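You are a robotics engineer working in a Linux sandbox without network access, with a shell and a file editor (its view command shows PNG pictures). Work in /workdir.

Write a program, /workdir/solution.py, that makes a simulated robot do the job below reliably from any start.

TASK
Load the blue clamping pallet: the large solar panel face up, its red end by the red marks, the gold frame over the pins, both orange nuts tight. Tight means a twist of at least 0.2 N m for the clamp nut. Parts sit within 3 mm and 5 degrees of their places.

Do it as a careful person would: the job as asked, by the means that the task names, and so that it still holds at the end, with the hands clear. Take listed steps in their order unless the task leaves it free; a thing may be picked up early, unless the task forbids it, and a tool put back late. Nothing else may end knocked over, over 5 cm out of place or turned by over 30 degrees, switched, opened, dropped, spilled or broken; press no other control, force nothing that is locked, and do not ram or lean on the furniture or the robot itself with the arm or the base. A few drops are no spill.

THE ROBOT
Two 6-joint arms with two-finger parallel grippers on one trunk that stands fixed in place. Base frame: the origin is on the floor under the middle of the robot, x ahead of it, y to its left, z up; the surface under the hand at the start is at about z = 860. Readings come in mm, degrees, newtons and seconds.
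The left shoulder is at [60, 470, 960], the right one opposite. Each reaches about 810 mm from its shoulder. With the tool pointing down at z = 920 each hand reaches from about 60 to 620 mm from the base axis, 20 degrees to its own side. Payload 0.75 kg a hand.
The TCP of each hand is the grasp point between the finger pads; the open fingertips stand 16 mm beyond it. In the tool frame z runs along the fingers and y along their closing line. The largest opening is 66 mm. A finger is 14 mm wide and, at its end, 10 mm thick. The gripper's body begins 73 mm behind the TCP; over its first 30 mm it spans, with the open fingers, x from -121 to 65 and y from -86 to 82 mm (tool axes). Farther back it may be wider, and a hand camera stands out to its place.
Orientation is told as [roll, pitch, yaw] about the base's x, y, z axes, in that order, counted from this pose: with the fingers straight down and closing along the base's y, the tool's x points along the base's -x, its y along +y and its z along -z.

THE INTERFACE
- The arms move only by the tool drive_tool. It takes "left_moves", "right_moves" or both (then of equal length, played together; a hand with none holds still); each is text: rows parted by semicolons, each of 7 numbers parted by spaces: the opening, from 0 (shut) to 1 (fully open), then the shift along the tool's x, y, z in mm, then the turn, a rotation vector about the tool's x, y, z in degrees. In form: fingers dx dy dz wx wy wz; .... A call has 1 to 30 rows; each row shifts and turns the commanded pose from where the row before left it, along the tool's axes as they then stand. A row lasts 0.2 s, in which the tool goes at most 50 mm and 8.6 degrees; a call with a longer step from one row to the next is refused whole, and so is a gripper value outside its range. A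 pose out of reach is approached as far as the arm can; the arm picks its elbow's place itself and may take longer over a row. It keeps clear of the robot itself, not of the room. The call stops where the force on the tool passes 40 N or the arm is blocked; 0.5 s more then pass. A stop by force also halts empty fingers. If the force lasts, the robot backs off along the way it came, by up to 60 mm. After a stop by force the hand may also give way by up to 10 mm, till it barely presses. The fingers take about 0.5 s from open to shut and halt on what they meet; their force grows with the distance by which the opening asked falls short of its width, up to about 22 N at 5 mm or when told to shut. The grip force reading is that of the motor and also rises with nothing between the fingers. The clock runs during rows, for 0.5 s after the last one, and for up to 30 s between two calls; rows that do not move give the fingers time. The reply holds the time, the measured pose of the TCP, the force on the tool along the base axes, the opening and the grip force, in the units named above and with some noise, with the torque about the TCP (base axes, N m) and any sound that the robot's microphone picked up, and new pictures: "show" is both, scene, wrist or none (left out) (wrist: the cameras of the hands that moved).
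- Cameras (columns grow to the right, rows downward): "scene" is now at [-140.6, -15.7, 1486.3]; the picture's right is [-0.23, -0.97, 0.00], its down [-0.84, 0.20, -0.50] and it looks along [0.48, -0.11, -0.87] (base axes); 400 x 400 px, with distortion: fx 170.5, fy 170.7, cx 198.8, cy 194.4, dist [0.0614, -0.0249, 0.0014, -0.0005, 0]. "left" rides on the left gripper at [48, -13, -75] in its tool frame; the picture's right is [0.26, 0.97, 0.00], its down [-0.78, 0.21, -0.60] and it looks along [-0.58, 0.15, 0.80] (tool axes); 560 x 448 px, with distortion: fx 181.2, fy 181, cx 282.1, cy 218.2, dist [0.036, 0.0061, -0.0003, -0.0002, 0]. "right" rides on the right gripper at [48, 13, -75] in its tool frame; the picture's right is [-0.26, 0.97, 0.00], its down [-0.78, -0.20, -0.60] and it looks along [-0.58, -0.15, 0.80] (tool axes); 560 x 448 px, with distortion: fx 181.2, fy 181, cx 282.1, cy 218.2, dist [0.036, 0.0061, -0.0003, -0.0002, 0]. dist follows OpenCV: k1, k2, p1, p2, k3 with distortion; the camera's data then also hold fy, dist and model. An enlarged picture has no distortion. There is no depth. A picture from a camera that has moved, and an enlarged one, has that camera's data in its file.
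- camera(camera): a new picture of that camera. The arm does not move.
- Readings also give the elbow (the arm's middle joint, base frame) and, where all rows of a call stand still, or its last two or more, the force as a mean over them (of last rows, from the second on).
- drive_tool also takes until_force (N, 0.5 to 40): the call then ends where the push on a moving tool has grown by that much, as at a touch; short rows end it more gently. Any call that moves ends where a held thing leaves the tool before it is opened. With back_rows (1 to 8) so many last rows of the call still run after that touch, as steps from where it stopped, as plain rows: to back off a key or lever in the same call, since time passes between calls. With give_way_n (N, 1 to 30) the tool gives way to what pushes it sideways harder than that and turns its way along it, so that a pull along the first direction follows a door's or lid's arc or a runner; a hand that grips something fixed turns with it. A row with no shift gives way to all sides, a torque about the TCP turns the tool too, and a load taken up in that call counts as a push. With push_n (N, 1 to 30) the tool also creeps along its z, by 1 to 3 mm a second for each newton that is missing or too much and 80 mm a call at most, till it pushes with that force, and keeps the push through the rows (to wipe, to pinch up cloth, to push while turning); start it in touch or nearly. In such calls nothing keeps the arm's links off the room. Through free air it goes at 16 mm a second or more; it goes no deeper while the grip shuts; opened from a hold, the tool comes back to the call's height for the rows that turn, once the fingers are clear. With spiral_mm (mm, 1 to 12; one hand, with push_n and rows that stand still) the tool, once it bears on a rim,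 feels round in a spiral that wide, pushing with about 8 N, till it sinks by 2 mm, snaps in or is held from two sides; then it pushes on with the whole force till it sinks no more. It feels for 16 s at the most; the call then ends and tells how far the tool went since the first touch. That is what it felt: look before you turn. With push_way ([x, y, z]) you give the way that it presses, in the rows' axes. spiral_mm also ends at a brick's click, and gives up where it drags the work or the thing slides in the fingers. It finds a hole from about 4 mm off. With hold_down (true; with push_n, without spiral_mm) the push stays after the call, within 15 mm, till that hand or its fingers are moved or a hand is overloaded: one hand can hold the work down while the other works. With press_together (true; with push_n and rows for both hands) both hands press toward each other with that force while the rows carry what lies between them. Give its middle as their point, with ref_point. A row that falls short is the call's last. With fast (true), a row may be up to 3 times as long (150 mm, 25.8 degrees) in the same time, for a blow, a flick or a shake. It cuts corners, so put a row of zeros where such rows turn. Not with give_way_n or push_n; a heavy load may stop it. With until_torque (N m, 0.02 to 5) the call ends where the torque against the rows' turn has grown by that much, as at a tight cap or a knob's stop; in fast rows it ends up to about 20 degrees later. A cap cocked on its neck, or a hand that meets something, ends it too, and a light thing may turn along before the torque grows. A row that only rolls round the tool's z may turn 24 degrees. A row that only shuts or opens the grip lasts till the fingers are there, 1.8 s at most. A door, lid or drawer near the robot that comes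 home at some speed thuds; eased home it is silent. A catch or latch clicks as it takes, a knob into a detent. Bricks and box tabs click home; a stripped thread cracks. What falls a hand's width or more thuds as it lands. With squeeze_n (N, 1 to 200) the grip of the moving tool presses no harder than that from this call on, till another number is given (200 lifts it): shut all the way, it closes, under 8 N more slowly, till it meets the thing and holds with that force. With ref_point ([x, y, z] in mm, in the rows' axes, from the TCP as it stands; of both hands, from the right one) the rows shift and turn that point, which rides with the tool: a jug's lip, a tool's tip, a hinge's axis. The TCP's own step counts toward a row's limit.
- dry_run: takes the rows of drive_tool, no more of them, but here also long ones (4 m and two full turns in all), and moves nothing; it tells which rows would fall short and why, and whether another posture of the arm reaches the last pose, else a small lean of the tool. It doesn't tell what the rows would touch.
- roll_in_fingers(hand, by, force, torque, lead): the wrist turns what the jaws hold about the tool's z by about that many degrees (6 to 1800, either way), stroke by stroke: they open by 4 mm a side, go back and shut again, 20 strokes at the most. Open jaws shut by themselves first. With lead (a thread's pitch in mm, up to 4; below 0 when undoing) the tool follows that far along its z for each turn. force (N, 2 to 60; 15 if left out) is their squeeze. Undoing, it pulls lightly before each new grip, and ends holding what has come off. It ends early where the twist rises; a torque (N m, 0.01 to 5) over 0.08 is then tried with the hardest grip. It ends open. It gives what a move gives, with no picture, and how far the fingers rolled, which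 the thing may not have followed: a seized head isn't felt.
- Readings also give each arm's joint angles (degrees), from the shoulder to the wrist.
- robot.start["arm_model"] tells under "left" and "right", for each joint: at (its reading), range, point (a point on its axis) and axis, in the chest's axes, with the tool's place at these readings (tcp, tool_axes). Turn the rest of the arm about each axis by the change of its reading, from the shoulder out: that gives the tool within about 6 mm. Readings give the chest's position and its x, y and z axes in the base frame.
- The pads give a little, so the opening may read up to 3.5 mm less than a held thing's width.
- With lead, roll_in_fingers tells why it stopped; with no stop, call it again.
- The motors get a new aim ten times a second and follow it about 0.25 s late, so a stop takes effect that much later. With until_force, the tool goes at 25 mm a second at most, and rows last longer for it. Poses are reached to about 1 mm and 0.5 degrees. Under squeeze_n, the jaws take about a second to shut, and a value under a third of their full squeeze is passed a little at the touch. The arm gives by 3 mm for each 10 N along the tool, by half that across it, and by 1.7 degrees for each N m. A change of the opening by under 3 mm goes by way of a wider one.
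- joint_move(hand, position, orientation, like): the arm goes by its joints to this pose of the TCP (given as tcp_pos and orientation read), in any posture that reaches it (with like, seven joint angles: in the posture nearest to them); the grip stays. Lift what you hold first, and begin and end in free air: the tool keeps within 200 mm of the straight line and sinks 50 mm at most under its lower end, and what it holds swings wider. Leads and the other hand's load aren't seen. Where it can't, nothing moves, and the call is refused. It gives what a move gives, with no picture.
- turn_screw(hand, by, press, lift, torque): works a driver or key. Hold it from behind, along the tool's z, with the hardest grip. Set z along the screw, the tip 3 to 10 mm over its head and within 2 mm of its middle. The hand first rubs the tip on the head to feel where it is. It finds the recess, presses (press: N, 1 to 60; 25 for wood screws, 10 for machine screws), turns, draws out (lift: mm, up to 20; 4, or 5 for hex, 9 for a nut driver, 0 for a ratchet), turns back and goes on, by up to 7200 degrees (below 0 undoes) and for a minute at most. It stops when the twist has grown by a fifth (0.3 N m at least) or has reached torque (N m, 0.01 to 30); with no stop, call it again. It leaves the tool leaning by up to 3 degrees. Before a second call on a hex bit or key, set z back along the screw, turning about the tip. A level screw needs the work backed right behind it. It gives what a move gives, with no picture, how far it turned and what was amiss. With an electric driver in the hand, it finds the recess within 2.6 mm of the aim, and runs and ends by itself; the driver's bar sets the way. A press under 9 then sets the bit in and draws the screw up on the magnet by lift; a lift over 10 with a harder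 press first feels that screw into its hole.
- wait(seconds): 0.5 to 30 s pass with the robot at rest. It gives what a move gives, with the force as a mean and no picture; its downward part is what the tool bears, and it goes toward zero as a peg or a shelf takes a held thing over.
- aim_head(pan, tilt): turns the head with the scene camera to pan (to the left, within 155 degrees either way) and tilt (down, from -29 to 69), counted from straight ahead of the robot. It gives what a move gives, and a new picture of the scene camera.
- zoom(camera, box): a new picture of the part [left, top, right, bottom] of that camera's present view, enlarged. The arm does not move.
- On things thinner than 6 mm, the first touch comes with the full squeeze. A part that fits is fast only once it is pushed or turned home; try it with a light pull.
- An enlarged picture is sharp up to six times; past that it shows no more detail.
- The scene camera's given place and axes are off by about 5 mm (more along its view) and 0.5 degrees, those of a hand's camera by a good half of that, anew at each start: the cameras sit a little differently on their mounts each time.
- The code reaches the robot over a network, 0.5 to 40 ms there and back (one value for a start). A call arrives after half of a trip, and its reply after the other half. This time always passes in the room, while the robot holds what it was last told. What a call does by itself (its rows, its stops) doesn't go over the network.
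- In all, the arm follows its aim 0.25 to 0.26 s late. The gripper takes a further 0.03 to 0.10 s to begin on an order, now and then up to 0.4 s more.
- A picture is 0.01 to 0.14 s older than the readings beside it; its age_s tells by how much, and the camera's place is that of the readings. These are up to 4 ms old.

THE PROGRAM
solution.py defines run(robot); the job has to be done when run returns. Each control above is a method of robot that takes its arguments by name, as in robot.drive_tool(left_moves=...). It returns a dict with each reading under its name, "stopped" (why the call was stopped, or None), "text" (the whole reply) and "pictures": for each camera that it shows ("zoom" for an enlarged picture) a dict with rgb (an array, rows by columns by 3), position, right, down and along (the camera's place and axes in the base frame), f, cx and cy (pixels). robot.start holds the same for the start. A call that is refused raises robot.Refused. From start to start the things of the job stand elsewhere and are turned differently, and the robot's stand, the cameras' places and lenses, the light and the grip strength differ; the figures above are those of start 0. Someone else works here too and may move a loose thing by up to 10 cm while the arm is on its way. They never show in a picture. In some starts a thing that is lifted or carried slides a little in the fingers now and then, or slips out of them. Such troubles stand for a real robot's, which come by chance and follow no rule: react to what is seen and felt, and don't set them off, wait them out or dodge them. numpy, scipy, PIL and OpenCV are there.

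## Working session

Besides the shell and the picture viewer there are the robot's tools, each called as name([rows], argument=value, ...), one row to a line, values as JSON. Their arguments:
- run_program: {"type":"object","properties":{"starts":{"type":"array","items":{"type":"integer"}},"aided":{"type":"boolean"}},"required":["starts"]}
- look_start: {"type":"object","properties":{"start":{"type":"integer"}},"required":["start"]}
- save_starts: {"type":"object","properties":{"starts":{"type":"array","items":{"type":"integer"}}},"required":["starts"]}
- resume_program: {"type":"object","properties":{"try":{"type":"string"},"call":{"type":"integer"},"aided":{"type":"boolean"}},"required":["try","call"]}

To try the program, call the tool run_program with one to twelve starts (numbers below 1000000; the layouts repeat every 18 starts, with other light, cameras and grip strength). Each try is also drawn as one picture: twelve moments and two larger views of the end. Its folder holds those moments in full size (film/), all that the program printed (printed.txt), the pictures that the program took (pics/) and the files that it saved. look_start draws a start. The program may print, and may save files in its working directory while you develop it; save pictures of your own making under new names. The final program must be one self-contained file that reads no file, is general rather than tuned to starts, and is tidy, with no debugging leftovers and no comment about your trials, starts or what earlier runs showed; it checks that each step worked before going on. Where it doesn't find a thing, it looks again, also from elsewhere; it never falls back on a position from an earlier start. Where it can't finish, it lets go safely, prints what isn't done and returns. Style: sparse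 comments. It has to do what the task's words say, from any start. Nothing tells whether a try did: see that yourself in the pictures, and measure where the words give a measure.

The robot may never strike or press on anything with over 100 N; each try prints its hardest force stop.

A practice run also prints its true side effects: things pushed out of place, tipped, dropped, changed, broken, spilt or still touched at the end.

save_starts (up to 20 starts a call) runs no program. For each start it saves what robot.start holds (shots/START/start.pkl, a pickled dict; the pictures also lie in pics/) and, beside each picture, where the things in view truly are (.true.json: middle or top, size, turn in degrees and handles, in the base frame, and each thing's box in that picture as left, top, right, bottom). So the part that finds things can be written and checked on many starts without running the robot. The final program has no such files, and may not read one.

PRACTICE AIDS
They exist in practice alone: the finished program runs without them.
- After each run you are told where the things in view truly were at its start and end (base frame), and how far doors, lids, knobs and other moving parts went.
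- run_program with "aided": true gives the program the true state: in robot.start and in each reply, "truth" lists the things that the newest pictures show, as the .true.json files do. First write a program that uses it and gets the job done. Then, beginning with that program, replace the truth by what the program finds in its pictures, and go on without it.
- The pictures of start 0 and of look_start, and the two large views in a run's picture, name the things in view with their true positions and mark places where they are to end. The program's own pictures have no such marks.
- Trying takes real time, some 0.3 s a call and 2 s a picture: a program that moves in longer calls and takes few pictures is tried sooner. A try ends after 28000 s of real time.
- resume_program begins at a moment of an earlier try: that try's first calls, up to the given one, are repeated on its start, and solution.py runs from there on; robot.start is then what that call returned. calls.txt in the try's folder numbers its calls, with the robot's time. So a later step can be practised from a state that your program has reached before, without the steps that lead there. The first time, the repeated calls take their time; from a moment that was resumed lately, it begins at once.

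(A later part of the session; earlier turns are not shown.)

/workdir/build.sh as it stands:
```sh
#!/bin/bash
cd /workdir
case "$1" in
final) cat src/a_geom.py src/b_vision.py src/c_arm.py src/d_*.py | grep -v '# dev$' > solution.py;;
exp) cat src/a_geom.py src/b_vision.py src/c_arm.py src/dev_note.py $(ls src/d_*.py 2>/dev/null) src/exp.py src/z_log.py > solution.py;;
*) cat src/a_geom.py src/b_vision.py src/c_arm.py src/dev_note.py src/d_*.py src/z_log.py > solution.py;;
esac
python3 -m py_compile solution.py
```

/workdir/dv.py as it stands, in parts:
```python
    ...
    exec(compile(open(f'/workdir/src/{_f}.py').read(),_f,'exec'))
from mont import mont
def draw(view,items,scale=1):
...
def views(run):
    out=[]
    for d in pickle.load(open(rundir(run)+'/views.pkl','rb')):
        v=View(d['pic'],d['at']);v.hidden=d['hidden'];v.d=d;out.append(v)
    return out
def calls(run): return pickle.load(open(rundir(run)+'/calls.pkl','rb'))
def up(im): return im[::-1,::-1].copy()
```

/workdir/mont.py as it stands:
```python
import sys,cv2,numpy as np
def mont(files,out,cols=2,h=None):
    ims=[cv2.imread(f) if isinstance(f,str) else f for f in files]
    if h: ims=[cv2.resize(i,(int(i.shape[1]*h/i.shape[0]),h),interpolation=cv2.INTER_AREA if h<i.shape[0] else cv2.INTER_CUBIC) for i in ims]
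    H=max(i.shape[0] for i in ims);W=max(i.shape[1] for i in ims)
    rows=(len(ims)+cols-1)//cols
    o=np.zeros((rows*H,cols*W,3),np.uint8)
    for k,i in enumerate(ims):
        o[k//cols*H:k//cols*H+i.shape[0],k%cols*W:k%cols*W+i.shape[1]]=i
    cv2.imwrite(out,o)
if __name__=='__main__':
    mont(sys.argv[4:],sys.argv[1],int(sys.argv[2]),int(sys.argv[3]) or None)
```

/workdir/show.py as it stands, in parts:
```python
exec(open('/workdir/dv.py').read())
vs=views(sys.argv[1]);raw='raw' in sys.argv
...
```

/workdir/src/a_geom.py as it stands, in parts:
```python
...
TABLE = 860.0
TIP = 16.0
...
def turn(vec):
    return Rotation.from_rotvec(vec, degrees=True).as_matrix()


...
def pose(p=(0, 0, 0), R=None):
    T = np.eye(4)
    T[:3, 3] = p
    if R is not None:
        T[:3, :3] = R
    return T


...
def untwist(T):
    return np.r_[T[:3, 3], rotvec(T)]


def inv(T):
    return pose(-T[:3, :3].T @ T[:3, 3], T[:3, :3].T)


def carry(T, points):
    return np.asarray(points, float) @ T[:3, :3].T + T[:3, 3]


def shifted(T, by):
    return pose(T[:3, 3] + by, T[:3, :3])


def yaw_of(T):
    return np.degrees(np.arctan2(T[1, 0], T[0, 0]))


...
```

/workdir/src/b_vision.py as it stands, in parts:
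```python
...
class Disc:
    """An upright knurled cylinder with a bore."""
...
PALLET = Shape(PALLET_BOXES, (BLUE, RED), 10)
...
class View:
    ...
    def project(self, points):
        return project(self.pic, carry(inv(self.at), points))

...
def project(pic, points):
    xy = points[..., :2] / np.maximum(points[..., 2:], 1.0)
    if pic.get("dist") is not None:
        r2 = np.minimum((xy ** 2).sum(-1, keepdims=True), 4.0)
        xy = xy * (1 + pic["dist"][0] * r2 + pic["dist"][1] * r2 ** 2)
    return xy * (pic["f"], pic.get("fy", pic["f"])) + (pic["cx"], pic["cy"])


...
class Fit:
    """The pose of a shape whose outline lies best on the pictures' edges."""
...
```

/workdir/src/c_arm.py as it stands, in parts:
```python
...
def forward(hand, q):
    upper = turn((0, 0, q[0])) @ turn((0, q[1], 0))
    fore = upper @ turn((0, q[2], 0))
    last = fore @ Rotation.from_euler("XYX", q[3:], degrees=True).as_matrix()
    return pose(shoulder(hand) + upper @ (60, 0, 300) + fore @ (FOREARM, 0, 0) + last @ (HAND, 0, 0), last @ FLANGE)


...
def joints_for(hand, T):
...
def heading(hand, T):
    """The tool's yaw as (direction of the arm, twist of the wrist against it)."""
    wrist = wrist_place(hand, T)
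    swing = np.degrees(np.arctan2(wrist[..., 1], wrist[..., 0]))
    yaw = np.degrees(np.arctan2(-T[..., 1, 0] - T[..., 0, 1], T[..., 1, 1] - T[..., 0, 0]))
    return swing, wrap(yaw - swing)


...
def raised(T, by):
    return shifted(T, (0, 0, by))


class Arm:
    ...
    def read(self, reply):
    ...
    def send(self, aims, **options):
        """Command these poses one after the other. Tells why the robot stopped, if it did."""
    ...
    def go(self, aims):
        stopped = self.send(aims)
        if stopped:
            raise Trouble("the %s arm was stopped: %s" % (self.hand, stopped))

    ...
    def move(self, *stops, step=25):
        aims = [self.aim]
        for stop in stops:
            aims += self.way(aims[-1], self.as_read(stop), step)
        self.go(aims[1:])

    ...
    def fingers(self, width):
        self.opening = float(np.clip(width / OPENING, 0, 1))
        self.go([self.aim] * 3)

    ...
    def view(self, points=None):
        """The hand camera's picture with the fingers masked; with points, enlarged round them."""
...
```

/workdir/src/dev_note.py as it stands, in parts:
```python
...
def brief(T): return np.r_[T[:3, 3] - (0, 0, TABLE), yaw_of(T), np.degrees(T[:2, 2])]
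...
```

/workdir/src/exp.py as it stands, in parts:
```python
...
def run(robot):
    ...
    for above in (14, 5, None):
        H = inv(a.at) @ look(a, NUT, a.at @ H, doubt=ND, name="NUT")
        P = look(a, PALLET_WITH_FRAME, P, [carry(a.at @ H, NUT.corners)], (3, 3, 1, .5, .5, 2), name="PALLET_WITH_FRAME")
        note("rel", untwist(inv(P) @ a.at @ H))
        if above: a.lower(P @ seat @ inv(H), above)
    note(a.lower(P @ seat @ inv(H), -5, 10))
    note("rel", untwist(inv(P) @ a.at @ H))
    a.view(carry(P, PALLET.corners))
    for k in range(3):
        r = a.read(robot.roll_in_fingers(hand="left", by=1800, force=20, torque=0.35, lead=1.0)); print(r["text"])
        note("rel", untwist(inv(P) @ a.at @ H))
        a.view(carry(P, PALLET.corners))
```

View /workdir/tmp/a.png

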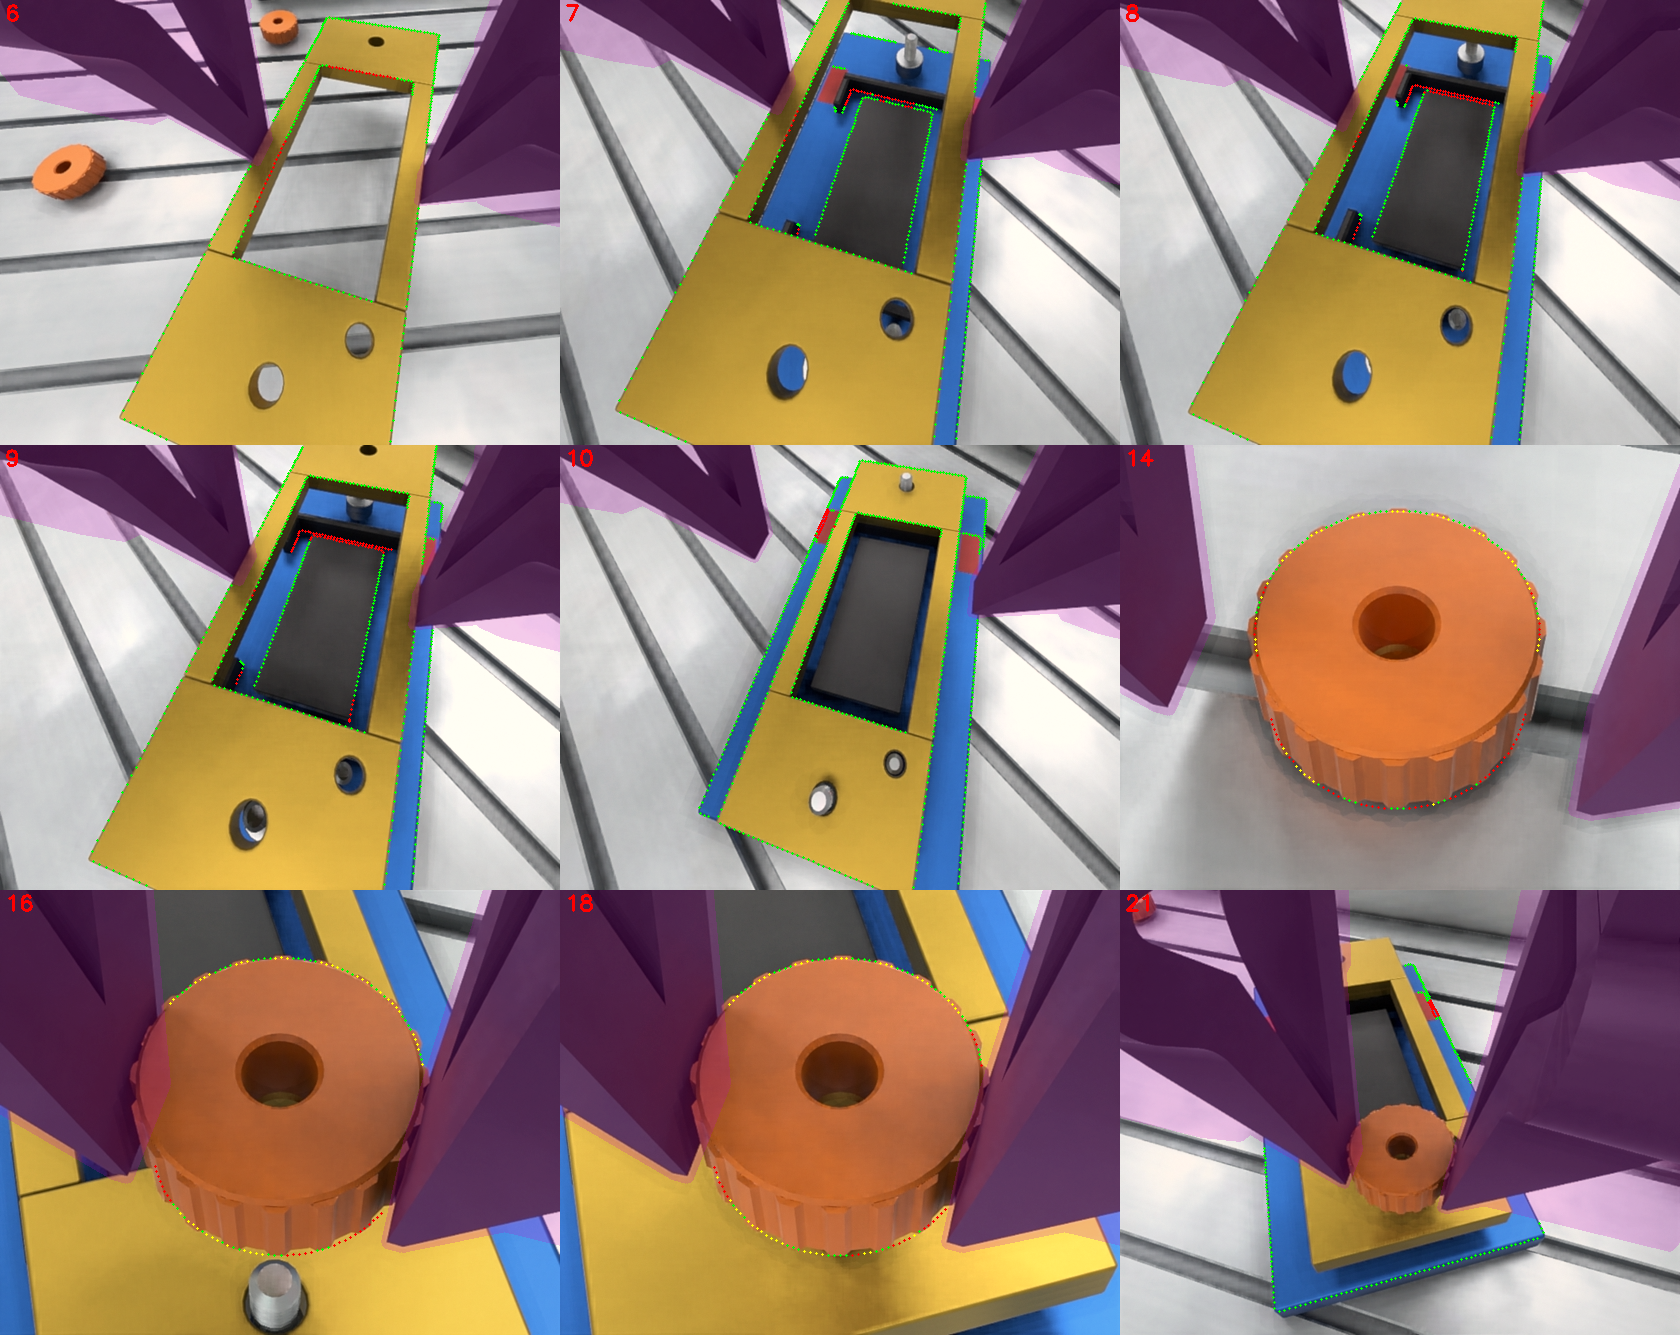

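```bash
cd /workdir && tail -12 runs/014_start16/calls.txt | cut -c1-160; cat > t3.py <<'EOF'
exec(open('dv.py').read())
c=calls('014');print(len(c))
for k in range(len(c)-9,len(c)): print(k,c[k][0],c[k][2].get('left_tcp_pos'),c[k][2].get('left_wrist_torque'),c[k][2].get('left_joint angles'))
print([k for k in c[-6][2]])
vs=views('014')
from scipy.optimize import least_squares
for r,foot in ((12.3,3),(12.3,4),(12.5,4),(12.4,4),(12.4,5),(12.5,3)):
    D=Disc(r,foot,14)
    print(r,foot,[ (lambda f:(brief(f.T)[:3],round(f.share,2)))(Fit([vs[k]],D,vs[k].d['fits'][0][1],(15,15,10,.2,.2,.2))) for k in (11,12,13,14)])
EOF
python3 t3.py
```

```text
98 79.4 s drive_tool
99 80.1 s drive_tool
100 81.0 s drive_tool
101 81.7 s drive_tool
102 82.5 s drive_tool
103 82.5 s zoom
104 133.2 s roll_in_fingers
105 133.3 s zoom
106 135.4 s roll_in_fingers
107 135.4 s zoom
108 137.5 s roll_in_fingers
109 137.6 s zoom
110
101 drive_tool [327.1, 94.6, 914.3] [-0.3, -0.13, 0.06] [54.4, 24.8, 0.0, 83.2, 0.7, 73.3, 59.1]
102 drive_tool [327.1, 94.6, 914.3] [0.09, 0.05, 0.05] [54.4, 24.8, 0.0, 83.2, 0.7, 73.3, 59.0]
103 zoom None None None
104 roll_in_fingers [329.0, 92.8, 923.1] [-0.06, 0.06, 0.01] [54.4, 25.7, 0.0, 80.2, 0.1, 76.8, -119.9]
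105 zoom None None None
106 roll_in_fingers [329.0, 92.9, 923.1] [0.09, 0.14, -0.01] [54.4, 25.7, 0.0, 80.2, 0.1, 76.8, -119.9]
107 zoom None None None
108 roll_in_fingers [329.0, 93.0, 923.1] [0.09, 0.12, -0.04] [54.4, 25.7, 0.0, 80.2, 0.1, 76.8, -119.9]
109 zoom None None None
['stopped', 'text', 'clock', 'left_tcp_pos', 'left_orientation', 'left_ft_force', 'left_mean force', 'left_wrist_torque', 'left_width', 'left_gripper_force', 'left_joint angles', 'left_elbow', 'right_tcp_pos', 'right_orientation', 'right_ft_force', 'right_mean force', 'right_wrist_torque', 'right_width', 'right_gripper_force', 'right_joint angles', 'right_elbow', 'chest position', 'chest axes', 'head pan, tilt', 'fingers rolled', 'strokes', 'truth', 'pictures']
12.3 3 [(array([378.91, 414.97,   3.17]), 0.6), (array([379.11, 414.62,   3.02]), 0.6), (array([379.24, 414.71,   2.38]), 0.62), (array([379.48, 415.18,   2.11]), 0.62)]
12.3 4 [(array([378.42, 414.79,   4.  ]), 0.61), (array([379.36, 414.73,   2.64]), 0.6), (array([378.64, 414.53,   3.24]), 0.66), (array([378.79, 415.01,   2.98]), 0.66)]
12.5 4 [(array([379.17, 415.06,   2.14]), 0.6), (array([380.12, 414.99,   0.76]), 0.62), (array([379.31, 414.73,   1.84]), 0.68), (array([379.41, 415.2 ,   1.87]), 0.67)]
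12.4 4 [(array([378.79, 414.92,   3.07]), 0.6), (array([379.69, 414.85,   1.78]), 0.61), (array([378.97, 414.63,   2.54]), 0.67), (array([379.09, 415.11,   2.43]), 0.68)]
12.4 5 [(array([379.11, 415.04,   2.5 ]), 0.64), (array([379.21, 414.66,   2.52]), 0.64), (array([378.29, 414.45,   3.62]), 0.67), (array([379.17, 415.12,   2.32]), 0.67)]
12.5 3 [(array([379.68, 415.25,   1.27]), 0.6), (array([379.69, 414.85,   1.48]), 0.6), (array([379.92, 414.91,   0.94]), 0.62), (array([380.12, 415.36,   0.96]), 0.63)]
```

```bash
cd /workdir && cat > t3.py <<'EOF'
exec(open('dv.py').read())
vs=views('014')
ims=[]
for k in (12,14):
    v=vs[k];im=cv2.resize(v.pic['rgb'][...,::-1],None,fx=1.7,fy=1.7,interpolation=cv2.INTER_CUBIC)
    a=np.radians(np.arange(0,360,3));ring=np.c_[np.cos(a),np.sin(a),0*a]
    c=np.array([380.3,415.3,TABLE+.5])
    for r,z,col in((12,14,(255,0,0)),(3.5,14,(255,0,0)),(12.5,3,(0,255,0)),(12.5,13,(0,255,255))):
        for q in v.project(c+ring*r+(0,0,z)): cv2.circle(im,tuple(int(round(t)) for t in (q+.5)*1.7-.5),1,col,-1)
    ims.append(up(im))
mont(ims,'tmp/a.png',2)
EOF
python3 t3.py
```

```text
(no output)
```

View /workdir/tmp/a.png

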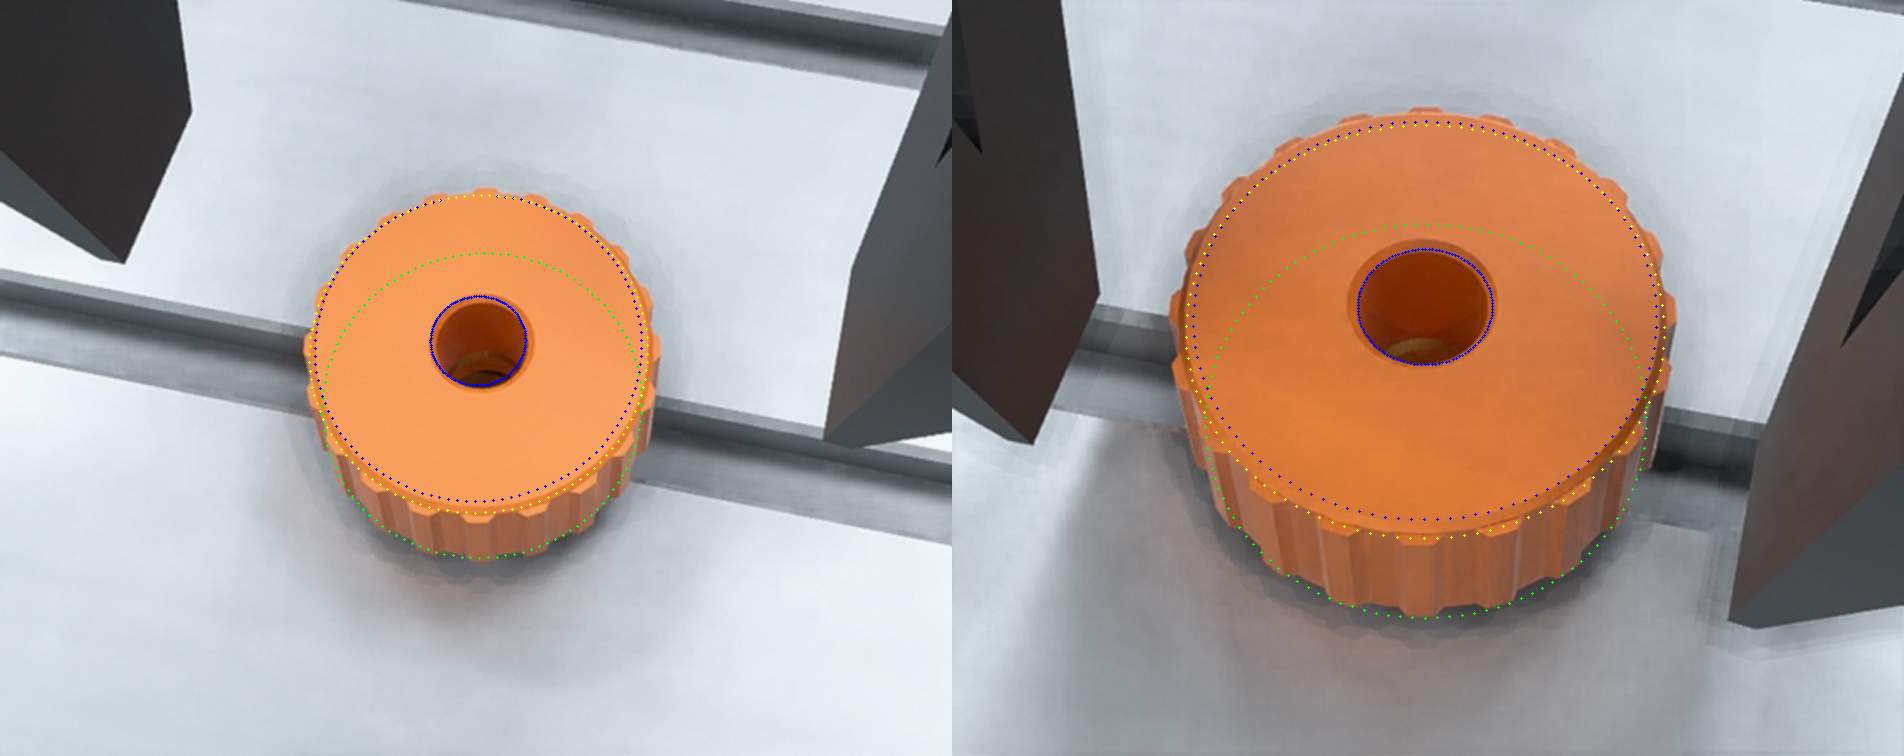

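```bash
cd /workdir && cat > t3.py <<'EOF'
exec(open('dv.py').read())
vs=views('014')
for r,foot in ((12.7,4),(12.8,4),(12.9,4),(12.8,3.5),(12.8,4.5)):
    D=Disc(r,foot,14)
    print(r,foot,[ (lambda f:(brief(f.T)[:3],round(f.share,2)))(Fit([vs[k]],D,vs[k].d['fits'][0][1],(15,15,10,.2,.2,.2))) for k in (11,12,13,14)])
    print('    ',[ (lambda f:((inv(vs[k].d['tool'])@f.T)[:3,3],round(f.share,2)))(Fit([vs[k]],D,vs[k].d['fits'][0][1],(15,15,10,.2,.2,.2))) for k in (14,15,16,18)])
EOF
python3 t3.py
cat > src/z_log.py <<'EOF'

import pickle as _pk, glob as _gl
REPLAY = globals().get("REPLAY")
class _Rec:
    def __init__(s,robot):
        s._r=robot;s.Refused=robot.Refused;s.old=[]
        if REPLAY: s.old=_pk.load(open(_gl.glob('/workdir/runs/%s*/calls.pkl'%REPLAY[0])[0],'rb'))[:REPLAY[1]+1]
        s.start=s.old[0][2] if s.old else robot.start;s.log=[('start',{},s.start)]
    def __getattr__(s,n):
        f=getattr(s._r,n)
        def g(**k):
            i=len(s.log)
            if i<len(s.old):
                assert s.old[i][0]==n,(i,n,s.old[i][0]);r=s.old[i][2]
            else: r=f(**k)
            s.log.append((n,k,r));CALL[0]=i;return r
        return g
_run=run
def run(robot):
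    rec=_Rec(robot)
    try: _run(rec)
    finally:
        _pk.dump(rec.log,open('calls.pkl','wb'));_pk.dump(VIEWS,open('views.pkl','wb'))
EOF
cat > src/dev_note.py <<'EOF'
np.set_printoptions(precision=2, suppress=True, linewidth=200)
CALL = [0]
def note(*a):
    if not globals().get("REPLAY") or CALL[0] >= REPLAY[1] - 1:
        print("#%d" % CALL[0], *[round(float(x), 2) if isinstance(x, (float, np.floating)) else x for x in a])
def truth(r, name): return [t for t in r.get('truth', []) if t['name'] == name]
def brief(T): return np.r_[T[:3, 3] - (0, 0, TABLE), yaw_of(T), np.degrees(T[:2, 2])]
VIEWS = []
LOUD = True
EOF
python3 - <<'EOF'
e=open('/workdir/src/exp.py').read()
e=e[:e.index("    for k in range(3):\n        r = a.read(robot.roll")]
e='REPLAY=("014",103)\n'+e+'''    def st(w):
        note(w, untwist(inv(P) @ a.at @ H)[:3], a.joints[5], a.width, a.force, a.reply["left_wrist_torque"], a.aim[:3, 3] - forward("left", a.joints)[:3, 3], [t["centre"] + [t["yaw"]] for t in a.reply.get("truth", []) if t["name"] in ("clamp nut", "clamping pallet")])
    def roll(by, **o):
        n = int(abs(by) / 20) + 1
        return a.send([a.aim @ pose((0, 0, max(by, 0) / 360 * k / n), turn((0, 0, by * k / n))) for k in range(1, n + 1)], **o)
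    a.go([raised(a.aim, 6)]); st("eased")
    for k in range(9):
        by = 160 - a.joints[5] * -1
        note(roll(160 + a.joints[5], until_torque=0.3, show="wrist")); st("turned")
        a.fingers(36); st("open")
        roll(a.joints[5] - 160); a.fingers(0); st("shut")
    a.fingers(40); a.move(raised(a.at, 50)); a.view(carry(P, PALLET.corners))
'''
open('/workdir/src/exp.py','w').write(e)
EOF
./build.sh exp; python3 - <<'EOF'
exec(open('/workdir/dv.py').read().replace('from mont import mont',''))
q=np.array([-54,25,-7,0,73,-59.]);T=forward('left',q);print(joints_for('left',T@pose(R=turn((0,0,20)))), heading('left',T))
EOF
```

```text
12.7 4 [(array([379.9 , 415.31,   0.31]), 0.6), (array([380.88, 415.25,  -1.14]), 0.62), (array([379.97, 414.91,   0.46]), 0.67), (array([380.03, 415.39,   0.75]), 0.69)]
     [(array([-0.77, -0.44, 20.7 ]), 0.69), (array([-1.04,  0.17, 20.75]), 0.86), (array([-0.81,  0.13, 20.35]), 0.73), (array([-0.72,  0.17, 20.22]), 0.75)]
12.8 4 [(array([380.26, 415.43,  -0.58]), 0.6), (array([381.24, 415.38,  -2.06]), 0.62), (array([380.3 , 415.02,  -0.24]), 0.68), (array([380.34, 415.48,   0.19]), 0.69)]
     [(array([-1.09, -0.35, 21.26]), 0.69), (array([-1.2 ,  0.22, 21.11]), 0.77), (array([-1.12,  0.22, 20.91]), 0.72), (array([-1.  ,  0.29, 20.69]), 0.75)]
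12.9 4 [(array([380.61, 415.55,  -1.46]), 0.6), (array([381.61, 415.51,  -2.99]), 0.62), (array([380.63, 415.11,  -0.94]), 0.69), (array([380.66, 415.57,  -0.37]), 0.69)]
     [(array([-1.4 , -0.26, 21.82]), 0.69), (array([-1.97,  0.42, 22.25]), 0.86), (array([-1.44,  0.32, 21.47]), 0.73), (array([-1.29,  0.41, 21.19]), 0.73)]
12.8 3.5 [(array([380.52, 415.55,  -1.07]), 0.61), (array([380.61, 415.17,  -1.02]), 0.6), (array([380.62, 415.12,  -0.74]), 0.66), (array([380.74, 415.56,  -0.33]), 0.65)]
     [(array([-1.48, -0.28, 21.77]), 0.65), (array([-1.64,  0.32, 21.67]), 0.8), (array([-1.51,  0.31, 21.4 ]), 0.74), (array([-1.44,  0.33, 21.32]), 0.76)]
12.8 4.5 [(array([380.85, 415.67,  -1.68]), 0.64), (array([380.99, 415.29,  -1.69]), 0.63), (array([379.93, 414.93,   0.35]), 0.69), (array([380.24, 415.44,   0.32]), 0.76)]
     [(array([-0.98, -0.39, 21.12]), 0.76), (array([-1.68,  0.34, 21.72]), 0.73), (array([-1.38,  0.28, 21.24]), 0.79), (array([-1.24,  0.4 , 20.95]), 0.81)]
[-54.  25.  -7.   0.  73. -39.] (np.float64(-53.999999999999986), np.float64(59.0))
```

```bash
cd /workdir && sed -i 's/roll(160 + a.joints\[5\], until/roll(160 - a.joints[5], until/; s/roll(a.joints\[5\] - 160)/roll(-160 - a.joints[5])/' src/exp.py && ./build.sh exp
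```

```text
(no output)
```

resume_program(try="014_start16", call=103, aided=true)

```text
start 16: the program ran to its end; ended at 180 s after 40 calls; force stops 0; side effects: none; picture: runs/015_start16/film.png
truly, at the start (base frame, mm): clamping pallet middle [376.0, 121.0, 878.0], turned -148.0 degrees; large solar panel middle [400.0, -38.0, 869.0], turned -92.0 degrees; clamp frame middle [351.0, 278.0, 864.0], turned 160.0 degrees; clamp nut middle [372.0, 414.0, 867.0], turned 83.0 degrees; clamp nut middle [475.0, 316.0, 867.0], turned -120.0 degrees; rubber stamp middle [555.0, -212.0, 890.0], turned -2.0 degrees; belt switch middle [575.0, 305.0, 924.0], turned to 50.0 degrees (shut 0.0, open 100.0); stopper switch middle [575.0, 250.0, 924.0], turned to 0.0 degrees (shut 0.0, open 90.0); clamp switch middle [575.0, 195.0, 924.0], turned to 0.0 degrees (shut 0.0, open 90.0); ink pad middle [553.0, -150.0, 865.0], turned -90.0 degrees; ribbed parts board middle [363.0, -96.0, 867.0], turned -59.0 degrees; main switch middle [575.0, 85.0, 923.0], turned to 90.0 degrees (shut 0.0, open 90.0); pass bin middle [680.0, -165.0, 877.0], turned -90.0 degrees; emergency stop button middle [575.0, 20.0, 939.0], slid to 0.0 (shut 0.0, open 8.0)
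truly, at the end (base frame, mm): clamping pallet middle [247.0, 162.0, 878.0], turned -71.0 degrees; large solar panel middle [359.0, -89.0, 869.0], turned -23.0 degrees; clamp frame middle [247.0, 162.0, 885.0], turned -72.0 degrees; clamp nut middle [267.0, 105.0, 899.0], turned -19.0 degrees; ribbed parts board middle [321.0, -127.0, 867.0], turned -32.0 degrees; main switch middle [575.0, 85.0, 923.0], turned to 90.0 degrees (shut 0.0, open 90.0); emergency stop button middle [575.0, 20.0, 939.0], slid to 0.0 (shut 0.0, open 8.0); wiping sponge middle [550.0, -72.0, 871.0]; ink pad middle [553.0, -150.0, 865.0], turned -90.0 degrees; rubber stamp middle [555.0, -212.0, 890.0], turned -2.0 degrees; antistatic brush middle [692.0, -72.0, 869.0], turned 10.0 degrees; solar panel middle [750.0, 120.0, 861.0], turned -82.0 degrees; cracked solar panel middle [750.0, 30.0, 861.0], turned -70.0 degrees; pass bin middle [680.0, -165.0, 877.0], turned -90.0 degrees
truly, parts that move: belt switch turns from 0 (shut) to 100 (open) degrees: 50 at the start, 50 to 50 on the way, 50 at the end; stopper switch turns from 0 (shut) to 90 (open) degrees: 0 at the start, 0 to 0 on the way, 0 at the end; clamp switch turns from 0 (shut) to 90 (open) degrees: 0 at the start, 0 to 0 on the way, 0 at the end; main switch turns from 0 (shut) to 90 (open) degrees: 90 at the start, 90 to 90 on the way, 90 at the end; emergency stop button slides from 0 (shut) to 8 (open) mm: 0 at the start, 0 to 0 on the way, 0 at the end; test button slides from 0 (shut) to 4 (open) mm: -0 at the start, -0 to -0 on the way, -0 at the end; supplies cupboard door turns from 0 (shut) to 110 (open) degrees: 0 at the start, 0 to 0 on the way, 0 at the end
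1.51] [[261.0, 168.0, 878.0, -60.0], [292.0, 115.0, 899.0, -8.0]]
#121 None
#121 turned [56.87 -3.07 23.99] 159.2 0.1 [ 0.4 -1.2  4.1] [0.21, 0.17, -0.02] [-2.16  0.94  1.94] [[261.0, 168.0, 878.0, -60.0], [292.0, 115.0, 899.0, -8.0]]
#122 open [56.86 -3.07 23.99] 160.0 36.1 [0.5 0.3 3.9] [0.16, 0.05, -0.02] [-2.16  0.94  1.94] [[261.0, 168.0, 878.0, -60.0], [292.0, 115.0, 899.0, -8.0]]
#124 shut [56.23 -3.72 22.69] -159.8 0.0 [-3.   3.7  0.3] [-0.19, -0.21, -0.08] [-2.17  0.15  3.21] [[247.0, 163.0, 878.0, -70.0], [268.0, 106.0, 899.0, -18.0]]
#125 None
#125 turned [56.89 -3.78 21.71] 159.4 0.0 [-0.3 -0.9  0.9] [-0.04, -0.08, 0.03] [-1.82  0.46  3.33] [[247.0, 163.0, 878.0, -70.0], [268.0, 106.0, 899.0, -18.0]]
#126 open [57.25 -3.77 21.7 ] 159.6 36.1 [-2.1  2.7  0. ] [-0.21, -0.19, -0.04] [-1.55  0.65  3.33] [[247.0, 163.0, 878.0, -70.0], [268.0, 106.0, 899.0, -18.0]]
#128 shut [56.34 -4.2  19.6 ] -160.1 0.0 [ 2.2 -3.4  2.1] [0.28, 0.15, -0.01] [-1.85 -0.06  5.42] [[247.0, 163.0, 878.0, -71.0], [267.0, 105.0, 899.0, -18.0]]
#129 None
#129 turned [56.89 -3.51 19.58] 159.6 0.0 [-2.8  4.6  1.7] [0.0, -0.04, 0.02] [-2.02  0.74  4.57] [[247.0, 163.0, 878.0, -71.0], [267.0, 105.0, 899.0, -18.0]]
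#130 open [56.54 -3.67 18.77] 159.9 35.8 [-1.8  1.9  0.8] [-0.12, 0.0, 0.0] [-2.23  0.45  5.37] [[247.0, 163.0, 878.0, -71.0], [267.0, 105.0, 899.0, -18.0]]
#132 shut [56.7  -3.58 18.77] -159.8 0.0 [ 1.9 -4.1  2.8] [0.23, 0.17, -0.02] [-1.96  0.65  5.37] [[247.0, 163.0, 878.0, -71.0], [267.0, 105.0, 899.0, -18.0]]
#133 None
#133 turned [57.26 -3.85 18.28] 159.4 0.0 [ 1.1 -1.9  3.5] [0.23, 0.21, 0.07] [-1.61  0.73  4.97] [[247.0, 163.0, 878.0, -71.0], [267.0, 105.0, 899.0, -18.0]]
#134 open [56.55 -4.02 17.48] 159.7 36.4 [-1.7  3.   1.8] [-0.11, 0.03, 0.08] [-2.08  0.25  5.77] [[247.0, 163.0, 878.0, -71.0], [267.0, 105.0, 899.0, -18.0]]
#136 shut [57.1  -5.28 15.05] -159.4 0.1 [ 2.3 -2.4  1.6] [0.18, 0.15, -0.01] [-0.79 -0.4   8.19] [[247.0, 163.0, 878.0, -71.0], [267.0, 105.0, 899.0, -18.0]]
#137 None
#137 turned [56.14 -5.77 15.06] 159.2 0.1 [ 1.  -0.9  2.2] [0.09, 0.16, 0.03] [-1.53 -1.31  7.29] [[247.0, 163.0, 878.0, -71.0], [267.0, 105.0, 899.0, -18.0]]
#138 open [56.13 -5.39 15.05] 159.9 36.1 [ 3.7 -4.8  2.3] [0.24, 0.22, 0.04] [-1.73 -1.03  7.31] [[247.0, 163.0, 878.0, -71.0], [267.0, 105.0, 899.0, -18.0]]
#140 shut [57.09 -4.48 14.71] -159.8 0.2 [ 2.5 -2.   2.5] [0.25, 0.15, -0.02] [-1.27  0.26  7.66] [[247.0, 162.0, 878.0, -71.0], [267.0, 105.0, 899.0, -19.0]]
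```

```bash
cd /workdir && head -32 runs/015_start16/printed.txt | cut -c1-220
```

```text
#102    low [ 0.79  1.1  -1.35  0.37 -0.06  0.26] [-4.8  0.  15.1] -13.13
#102 True
#102 rel [ 62.77   0.56  37.35  -0.25  -0.45 149.74]
#104 eased [61.68  0.43 36.53] -59.2 24.1 [-1.7 -1.6  5.6] [-0.44, -0.24, 0.07] [ 0.64  5.42 -6.31] [[376.0, 120.0, 878.0, -148.0], [324.0, 88.0, 902.0, 87.0], [475.0, 316.0, 867.0, -120.0]]
#105 None
#105 turned [60.69 -0.57 35.74] 159.2 24.1 [ 0.9 -4.1 11.7] [0.18, 0.28, 0.02] [-0.18  4.61 -6.21] [[376.0, 121.0, 878.0, -149.0], [323.0, 90.0, 901.0, -132.0]]
#106 open [59.16 -1.38 30.86] 160.1 36.0 [-1.4  1.8  2.3] [-0.27, -0.15, 0.05] [-1.07  3.33 -1.39] [[376.0, 121.0, 878.0, -149.0], [323.0, 90.0, 901.0, -132.0]]
#108 shut [57.84 -3.87 27.62] -160.1 23.9 [ 2.8 -3.1  6.1] [0.22, 0.22, -0.01] [-0.63  0.77  1.82] [[377.0, 122.0, 878.0, -149.0], [325.0, 90.0, 901.0, -131.0]]
#109 None
#109 turned [56.87 -4.35 27.63] 159.1 24.1 [-1.8  1.1  3.5] [0.12, 0.07, 0.08] [-1.37 -0.14  0.92] [[381.0, 123.0, 878.0, -150.0], [329.0, 92.0, 900.0, -88.0]]
#110 open [56.86 -3.73 26.8 ] 159.7 36.1 [0.1 0.5 2.8] [0.22, 0.22, 0.01] [-1.72  0.34  1.75] [[381.0, 123.0, 878.0, -150.0], [329.0, 92.0, 900.0, -88.0]]
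#112 shut [55.5  -4.23 26.32] -159.6 23.7 [ 4.3 -3.7  6. ] [0.25, 0.07, 0.03] [-2.33 -0.75  2.23] [[379.0, 123.0, 878.0, -150.0], [327.0, 92.0, 900.0, -89.0]]
#113 None
#113 turned [54.51 -3.2  26.29] 158.6 23.7 [-0.5  0.3  2.6] [-0.05, -0.26, 0.25] [-3.9  -0.53  1.39] [[321.0, 33.0, 878.0, 82.0], [329.0, 93.0, 900.0, -49.0]]
#114 open [54.87 -3.58 26.3 ] 159.9 36.0 [-2.9  5.   0.3] [-0.19, -0.29, -0.01] [-3.42 -0.62  1.38] [[319.0, 31.0, 878.0, 82.0], [327.0, 92.0, 900.0, -49.0]]
#116 shut [56.67 -3.83 26.31] -159.7 24.3 [-3.3  5.4  0.8] [-0.27, -0.16, -0.07] [-1.65  0.24  1.36] [[319.0, 30.0, 878.0, 83.0], [326.0, 91.0, 900.0, -48.0]]
#117 None
#117 turned [55.68 -2.21 25.77] 158.5 24.3 [0.  2.4 3. ] [-0.38, -0.09, 0.26] [-3.52  0.88  1.05] [[296.0, 142.0, 878.0, -57.0], [330.0, 91.0, 899.0, -4.0]]
#118 open [56.03 -2.2  25.77] 159.7 36.4 [ 1. -1.  5.] [0.02, -0.06, 0.06] [-3.25  1.08  1.05] [[296.0, 142.0, 878.0, -57.0], [329.0, 91.0, 899.0, -5.0]]
#120 shut [57.02 -3.04 25.29] -159.7 0.1 [ 0.2 -0.2  1.4] [-0.02, -0.07, -0.01] [-1.82  1.04  1.51] [[261.0, 168.0, 878.0, -60.0], [292.0, 115.0, 899.0, -8.0]]
#121 None
#121 turned [56.87 -3.07 23.99] 159.2 0.1 [ 0.4 -1.2  4.1] [0.21, 0.17, -0.02] [-2.16  0.94  1.94] [[261.0, 168.0, 878.0, -60.0], [292.0, 115.0, 899.0, -8.0]]
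#122 open [56.86 -3.07 23.99] 160.0 36.1 [0.5 0.3 3.9] [0.16, 0.05, -0.02] [-2.16  0.94  1.94] [[261.0, 168.0, 878.0, -60.0], [292.0, 115.0, 899.0, -8.0]]
#124 shut [56.23 -3.72 22.69] -159.8 0.0 [-3.   3.7  0.3] [-0.19, -0.21, -0.08] [-2.17  0.15  3.21] [[247.0, 163.0, 878.0, -70.0], [268.0, 106.0, 899.0, -18.0]]
#125 None
#125 turned [56.89 -3.78 21.71] 159.4 0.0 [-0.3 -0.9  0.9] [-0.04, -0.08, 0.03] [-1.82  0.46  3.33] [[247.0, 163.0, 878.0, -70.0], [268.0, 106.0, 899.0, -18.0]]
#126 open [57.25 -3.77 21.7 ] 159.6 36.1 [-2.1  2.7  0. ] [-0.21, -0.19, -0.04] [-1.55  0.65  3.33] [[247.0, 163.0, 878.0, -70.0], [268.0, 106.0, 899.0, -18.0]]
#128 shut [56.34 -4.2  19.6 ] -160.1 0.0 [ 2.2 -3.4  2.1] [0.28, 0.15, -0.01] [-1.85 -0.06  5.42] [[247.0, 163.0, 878.0, -71.0], [267.0, 105.0, 899.0, -18.0]]
#129 None
#129 turned [56.89 -3.51 19.58] 159.6 0.0 [-2.8  4.6  1.7] [0.0, -0.04, 0.02] [-2.02  0.74  4.57] [[247.0, 163.0, 878.0, -71.0], [267.0, 105.0, 899.0, -18.0]]
#130 open [56.54 -3.67 18.77] 159.9 35.8 [-1.8  1.9  0.8] [-0.12, 0.0, 0.0] [-2.23  0.45  5.37] [[247.0, 163.0, 878.0, -71.0], [267.0, 105.0, 899.0, -18.0]]
#132 shut [56.7  -3.58 18.77] -159.8 0.0 [ 1.9 -4.1  2.8] [0.23, 0.17, -0.02] [-1.96  0.65  5.37] [[247.0, 163.0, 878.0, -71.0], [267.0, 105.0, 899.0, -18.0]]
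```

View /workdir/runs/015_start16/film.png

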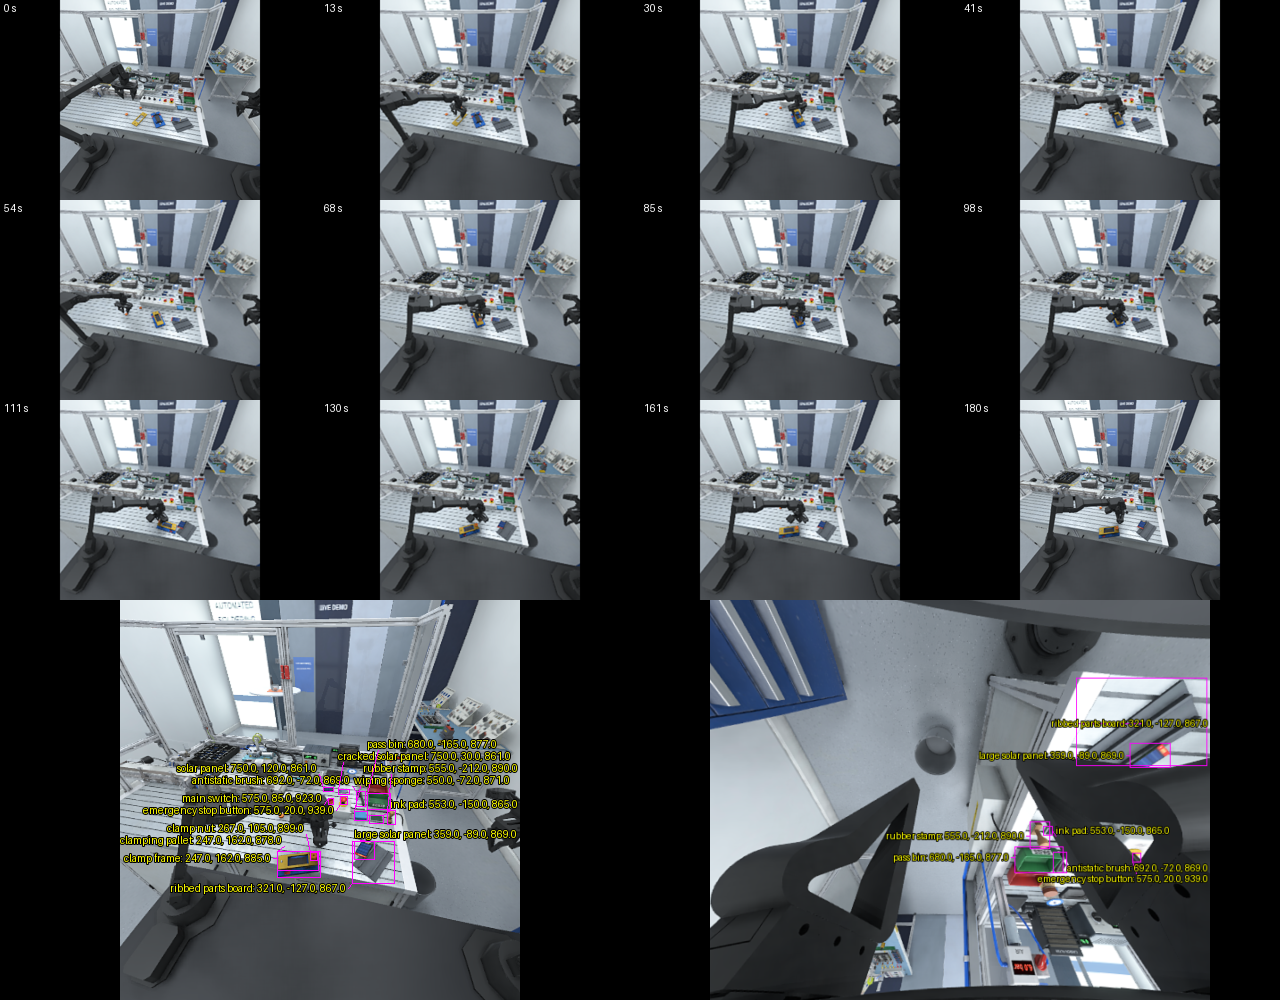

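```bash
cd /workdir && python3 - <<'EOF'
e=open('/workdir/src/exp.py').read()
e=e[:e.index("    def roll(by, **o):")]
e+='''    def roll(by, step=20, **o):
        n = int(abs(by) / step) + 1
        return a.send([a.aim @ pose((0, 0, 0), turn((0, 0, by * k / n))) for k in range(1, n + 1)], **o)
    def lag(z):
        here = forward("left", a.joints)
        a.go([pose(here[:3, 3] + (0, 0, z), a.aim[:3, :3])])
    lag(-4); st("eased")
    roll(-160 - a.joints[5], show="wrist"); st("back")
    level = P[2, 3] + 36 + TIP
    for k in range(10):
        stopped = roll(160 - a.joints[5], until_torque=0.12, show="wrist"); st("turned")
        if stopped: break
        goal = a.at[:3, 3].copy(); goal[2] = level
        if k == 0: lag(4); st("eased")
        a.fingers(38); st("open")
        roll(-160 - a.joints[5]); st("back")
        for _ in range(6):
            d = goal - a.at[:3, 3]
            if np.hypot(*d[:2]) < 1.2 and abs(d[2]) < 2: break
            a.go([shifted(a.aim, d)]); st("fix")
        a.fingers(0); st("shut")
    a.view(carry(P, PALLET.corners))
    for k in range(3):
        lag(-14); st("press")
        roll(30, 5, until_torque=0.3, show="wrist"); st("tight")
    lag(4); a.fingers(40); a.move(raised(a.at, 50)); a.view(carry(P, PALLET.corners))
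'''
open('/workdir/src/exp.py','w').write(e)
EOF
./build.sh exp
```

```text
(no output)
```

resume_program(try="014_start16", call=103, aided=true)

```text
start 16: the program ran to its end; ended at 179 s after 44 calls; force stops 0; side effects: none; picture: runs/016_start16/film.png
truly, at the start (base frame, mm): clamping pallet middle [376.0, 121.0, 878.0], turned -148.0 degrees; large solar panel middle [400.0, -38.0, 869.0], turned -92.0 degrees; clamp frame middle [351.0, 278.0, 864.0], turned 160.0 degrees; clamp nut middle [372.0, 414.0, 867.0], turned 83.0 degrees; clamp nut middle [475.0, 316.0, 867.0], turned -120.0 degrees; rubber stamp middle [555.0, -212.0, 890.0], turned -2.0 degrees; belt switch middle [575.0, 305.0, 924.0], turned to 50.0 degrees (shut 0.0, open 100.0); stopper switch middle [575.0, 250.0, 924.0], turned to 0.0 degrees (shut 0.0, open 90.0); clamp switch middle [575.0, 195.0, 924.0], turned to 0.0 degrees (shut 0.0, open 90.0); ink pad middle [553.0, -150.0, 865.0], turned -90.0 degrees; ribbed parts board middle [363.0, -96.0, 867.0], turned -59.0 degrees; main switch middle [575.0, 85.0, 923.0], turned to 90.0 degrees (shut 0.0, open 90.0); pass bin middle [680.0, -165.0, 877.0], turned -90.0 degrees; emergency stop button middle [575.0, 20.0, 939.0], slid to 0.0 (shut 0.0, open 8.0)
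truly, at the end (base frame, mm): clamping pallet middle [380.0, 51.0, 878.0], turned 147.0 degrees; large solar panel middle [390.0, -62.0, 872.0], turned -86.0 degrees; clamp frame middle [380.0, 52.0, 885.0], turned 147.0 degrees; clamp nut middle [329.0, 85.0, 895.0], turned -93.0 degrees; ribbed parts board middle [363.0, -96.0, 867.0], turned -59.0 degrees; emergency stop button middle [575.0, 20.0, 939.0], slid to 0.0 (shut 0.0, open 8.0); wiping sponge middle [550.0, -72.0, 871.0]; ink pad middle [553.0, -150.0, 865.0], turned -90.0 degrees; rubber stamp middle [555.0, -212.0, 890.0], turned -2.0 degrees; antistatic brush middle [692.0, -72.0, 869.0], turned 10.0 degrees; solar panel middle [750.0, 120.0, 861.0], turned -82.0 degrees; cracked solar panel middle [750.0, 30.0, 861.0], turned -70.0 degrees; pass bin middle [680.0, -165.0, 877.0], turned -90.0 degrees
truly, parts that move: belt switch turns from 0 (shut) to 100 (open) degrees: 50 at the start, 50 to 50 on the way, 50 at the end; stopper switch turns from 0 (shut) to 90 (open) degrees: 0 at the start, 0 to 0 on the way, 0 at the end; clamp switch turns from 0 (shut) to 90 (open) degrees: 0 at the start, 0 to 0 on the way, 0 at the end; main switch turns from 0 (shut) to 90 (open) degrees: 90 at the start, 90 to 90 on the way, 90 at the end; emergency stop button slides from 0 (shut) to 8 (open) mm: 0 at the start, 0 to 0 on the way, 0 at the end; reset button slides from 0 (shut) to 4 (open) mm: -0 at the start, -0 to -0 on the way, -0 at the end; supplies cupboard door turns from 0 (shut) to 110 (open) degrees: 0 at the start, 0 to 0 on the way, 0 at the end
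6 -2. ] [-0.26, -0.14, 0.03] [-0.55 -0.66  4.92] [[301.0, 145.0, 878.0, -68.0], [324.0, 88.0, 896.0, 60.0]]
#130 back [61.01 -0.07 31.14] -159.1 38.0 [-0.7 -0.5 -0.5] [0.19, 0.09, 0.02] [-1.23 -0.52  4.45] [[301.0, 145.0, 878.0, -68.0], [324.0, 88.0, 896.0, 60.0]]
#131 shut [61.38 -0.07 31.13] -159.4 23.7 [-0.1  0.9  1.4] [0.23, 0.16, -0.01] [-0.95 -0.32  4.45] [[301.0, 145.0, 878.0, -68.0], [324.0, 88.0, 896.0, 60.0]]
#132 turned [61.67  0.07 30.63] 158.6 23.7 [-3.1  2.4  0.9] [-0.12, -0.28, 0.01] [-0.96 -0.1   4.97] [[301.0, 145.0, 878.0, -68.0], [324.0, 88.0, 896.0, 100.0]]
#133 open [61.68 -1.08 30.68] 159.2 37.9 [-5.4  7.8 -2.3] [-0.27, -0.14, 0.02] [-0.35 -0.95  4.9 ] [[301.0, 145.0, 878.0, -68.0], [324.0, 88.0, 896.0, 100.0]]
#134 back [60.64  0.1  31.64] -159.1 37.9 [ 4.1 -6.4  1.8] [0.31, 0.1, -0.01] [-1.6  -0.59  3.95] [[301.0, 145.0, 878.0, -68.0], [324.0, 88.0, 896.0, 100.0]]
#135 shut [61.01 -0.07 31.14] -159.4 24.2 [ 3.6 -6.5  4.3] [0.33, 0.15, -0.04] [-1.23 -0.52  4.45] [[301.0, 145.0, 878.0, -68.0], [324.0, 88.0, 896.0, 100.0]]
#136 stopped left stopped in row 11 (left hand): the torque grew by the amount asked; the commanded pose is now the measured one [333.71  89.42 908.24] [-5.1  5.9 -0.6]
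#136 turned [61.47 -0.19 30.64] 26.3 24.0 [-5.1  5.9 -0.6] [-0.25, -0.31, -0.07] [0. 0. 0.] [[380.0, 64.0, 878.0, 156.0], [324.0, 89.0, 896.0, -68.0]]
#138 press [61.    2.28 30.38] 25.4 24.1 [ 0.4 -3.1 18.3] [0.41, 0.27, 0.03] [ -1.66   1.52 -13.67] [[381.0, 62.0, 878.0, 156.0], [325.0, 87.0, 895.0, -67.0]]
#139 tight [62.26  3.03 27.38] 54.8 24.2 [-2.6  1.9  9.5] [0.09, -0.03, 0.11] [ -1.17   2.8  -10.6 ] [[381.0, 62.0, 878.0, 156.0], [326.0, 87.0, 895.0, -76.0]]
#140 press [62.25  4.   27.53] 55.5 23.9 [-10.4  14.    9.6] [-0.2, -0.2, -0.01] [ -0.54   0.76 -14.15] [[381.0, 62.0, 878.0, 156.0], [326.0, 87.0, 895.0, -75.0]]
#141 stopped left stopped in row 6 (left hand): the torque grew by the amount asked; the commanded pose is now the measured one [334.68  84.61 903.21] [-4.4  6.5  0.4]
#141 tight [63.54  4.41 25.55] 76.5 23.9 [-4.4  6.5  0.4] [-0.27, -0.19, -0.14] [0. 0. 0.] [[381.0, 58.0, 878.0, 152.0], [327.0, 86.0, 896.0, -85.0]]
#142 press [63.18  6.88 25.36] 75.7 23.9 [ 2.2 -2.2 17. ] [0.38, 0.07, 0.06] [ -1.55   1.6  -13.73] [[382.0, 56.0, 878.0, 152.0], [328.0, 84.0, 895.0, -86.0]]
#143 tight [66.57  8.01 25.89] 104.9 23.8 [-4.4  3.6 10.5] [-0.09, 0.05, 0.23] [  0.56   4.33 -14.18] [[382.0, 48.0, 878.0, 147.0], [331.0, 81.0, 896.0, -96.0]]
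```

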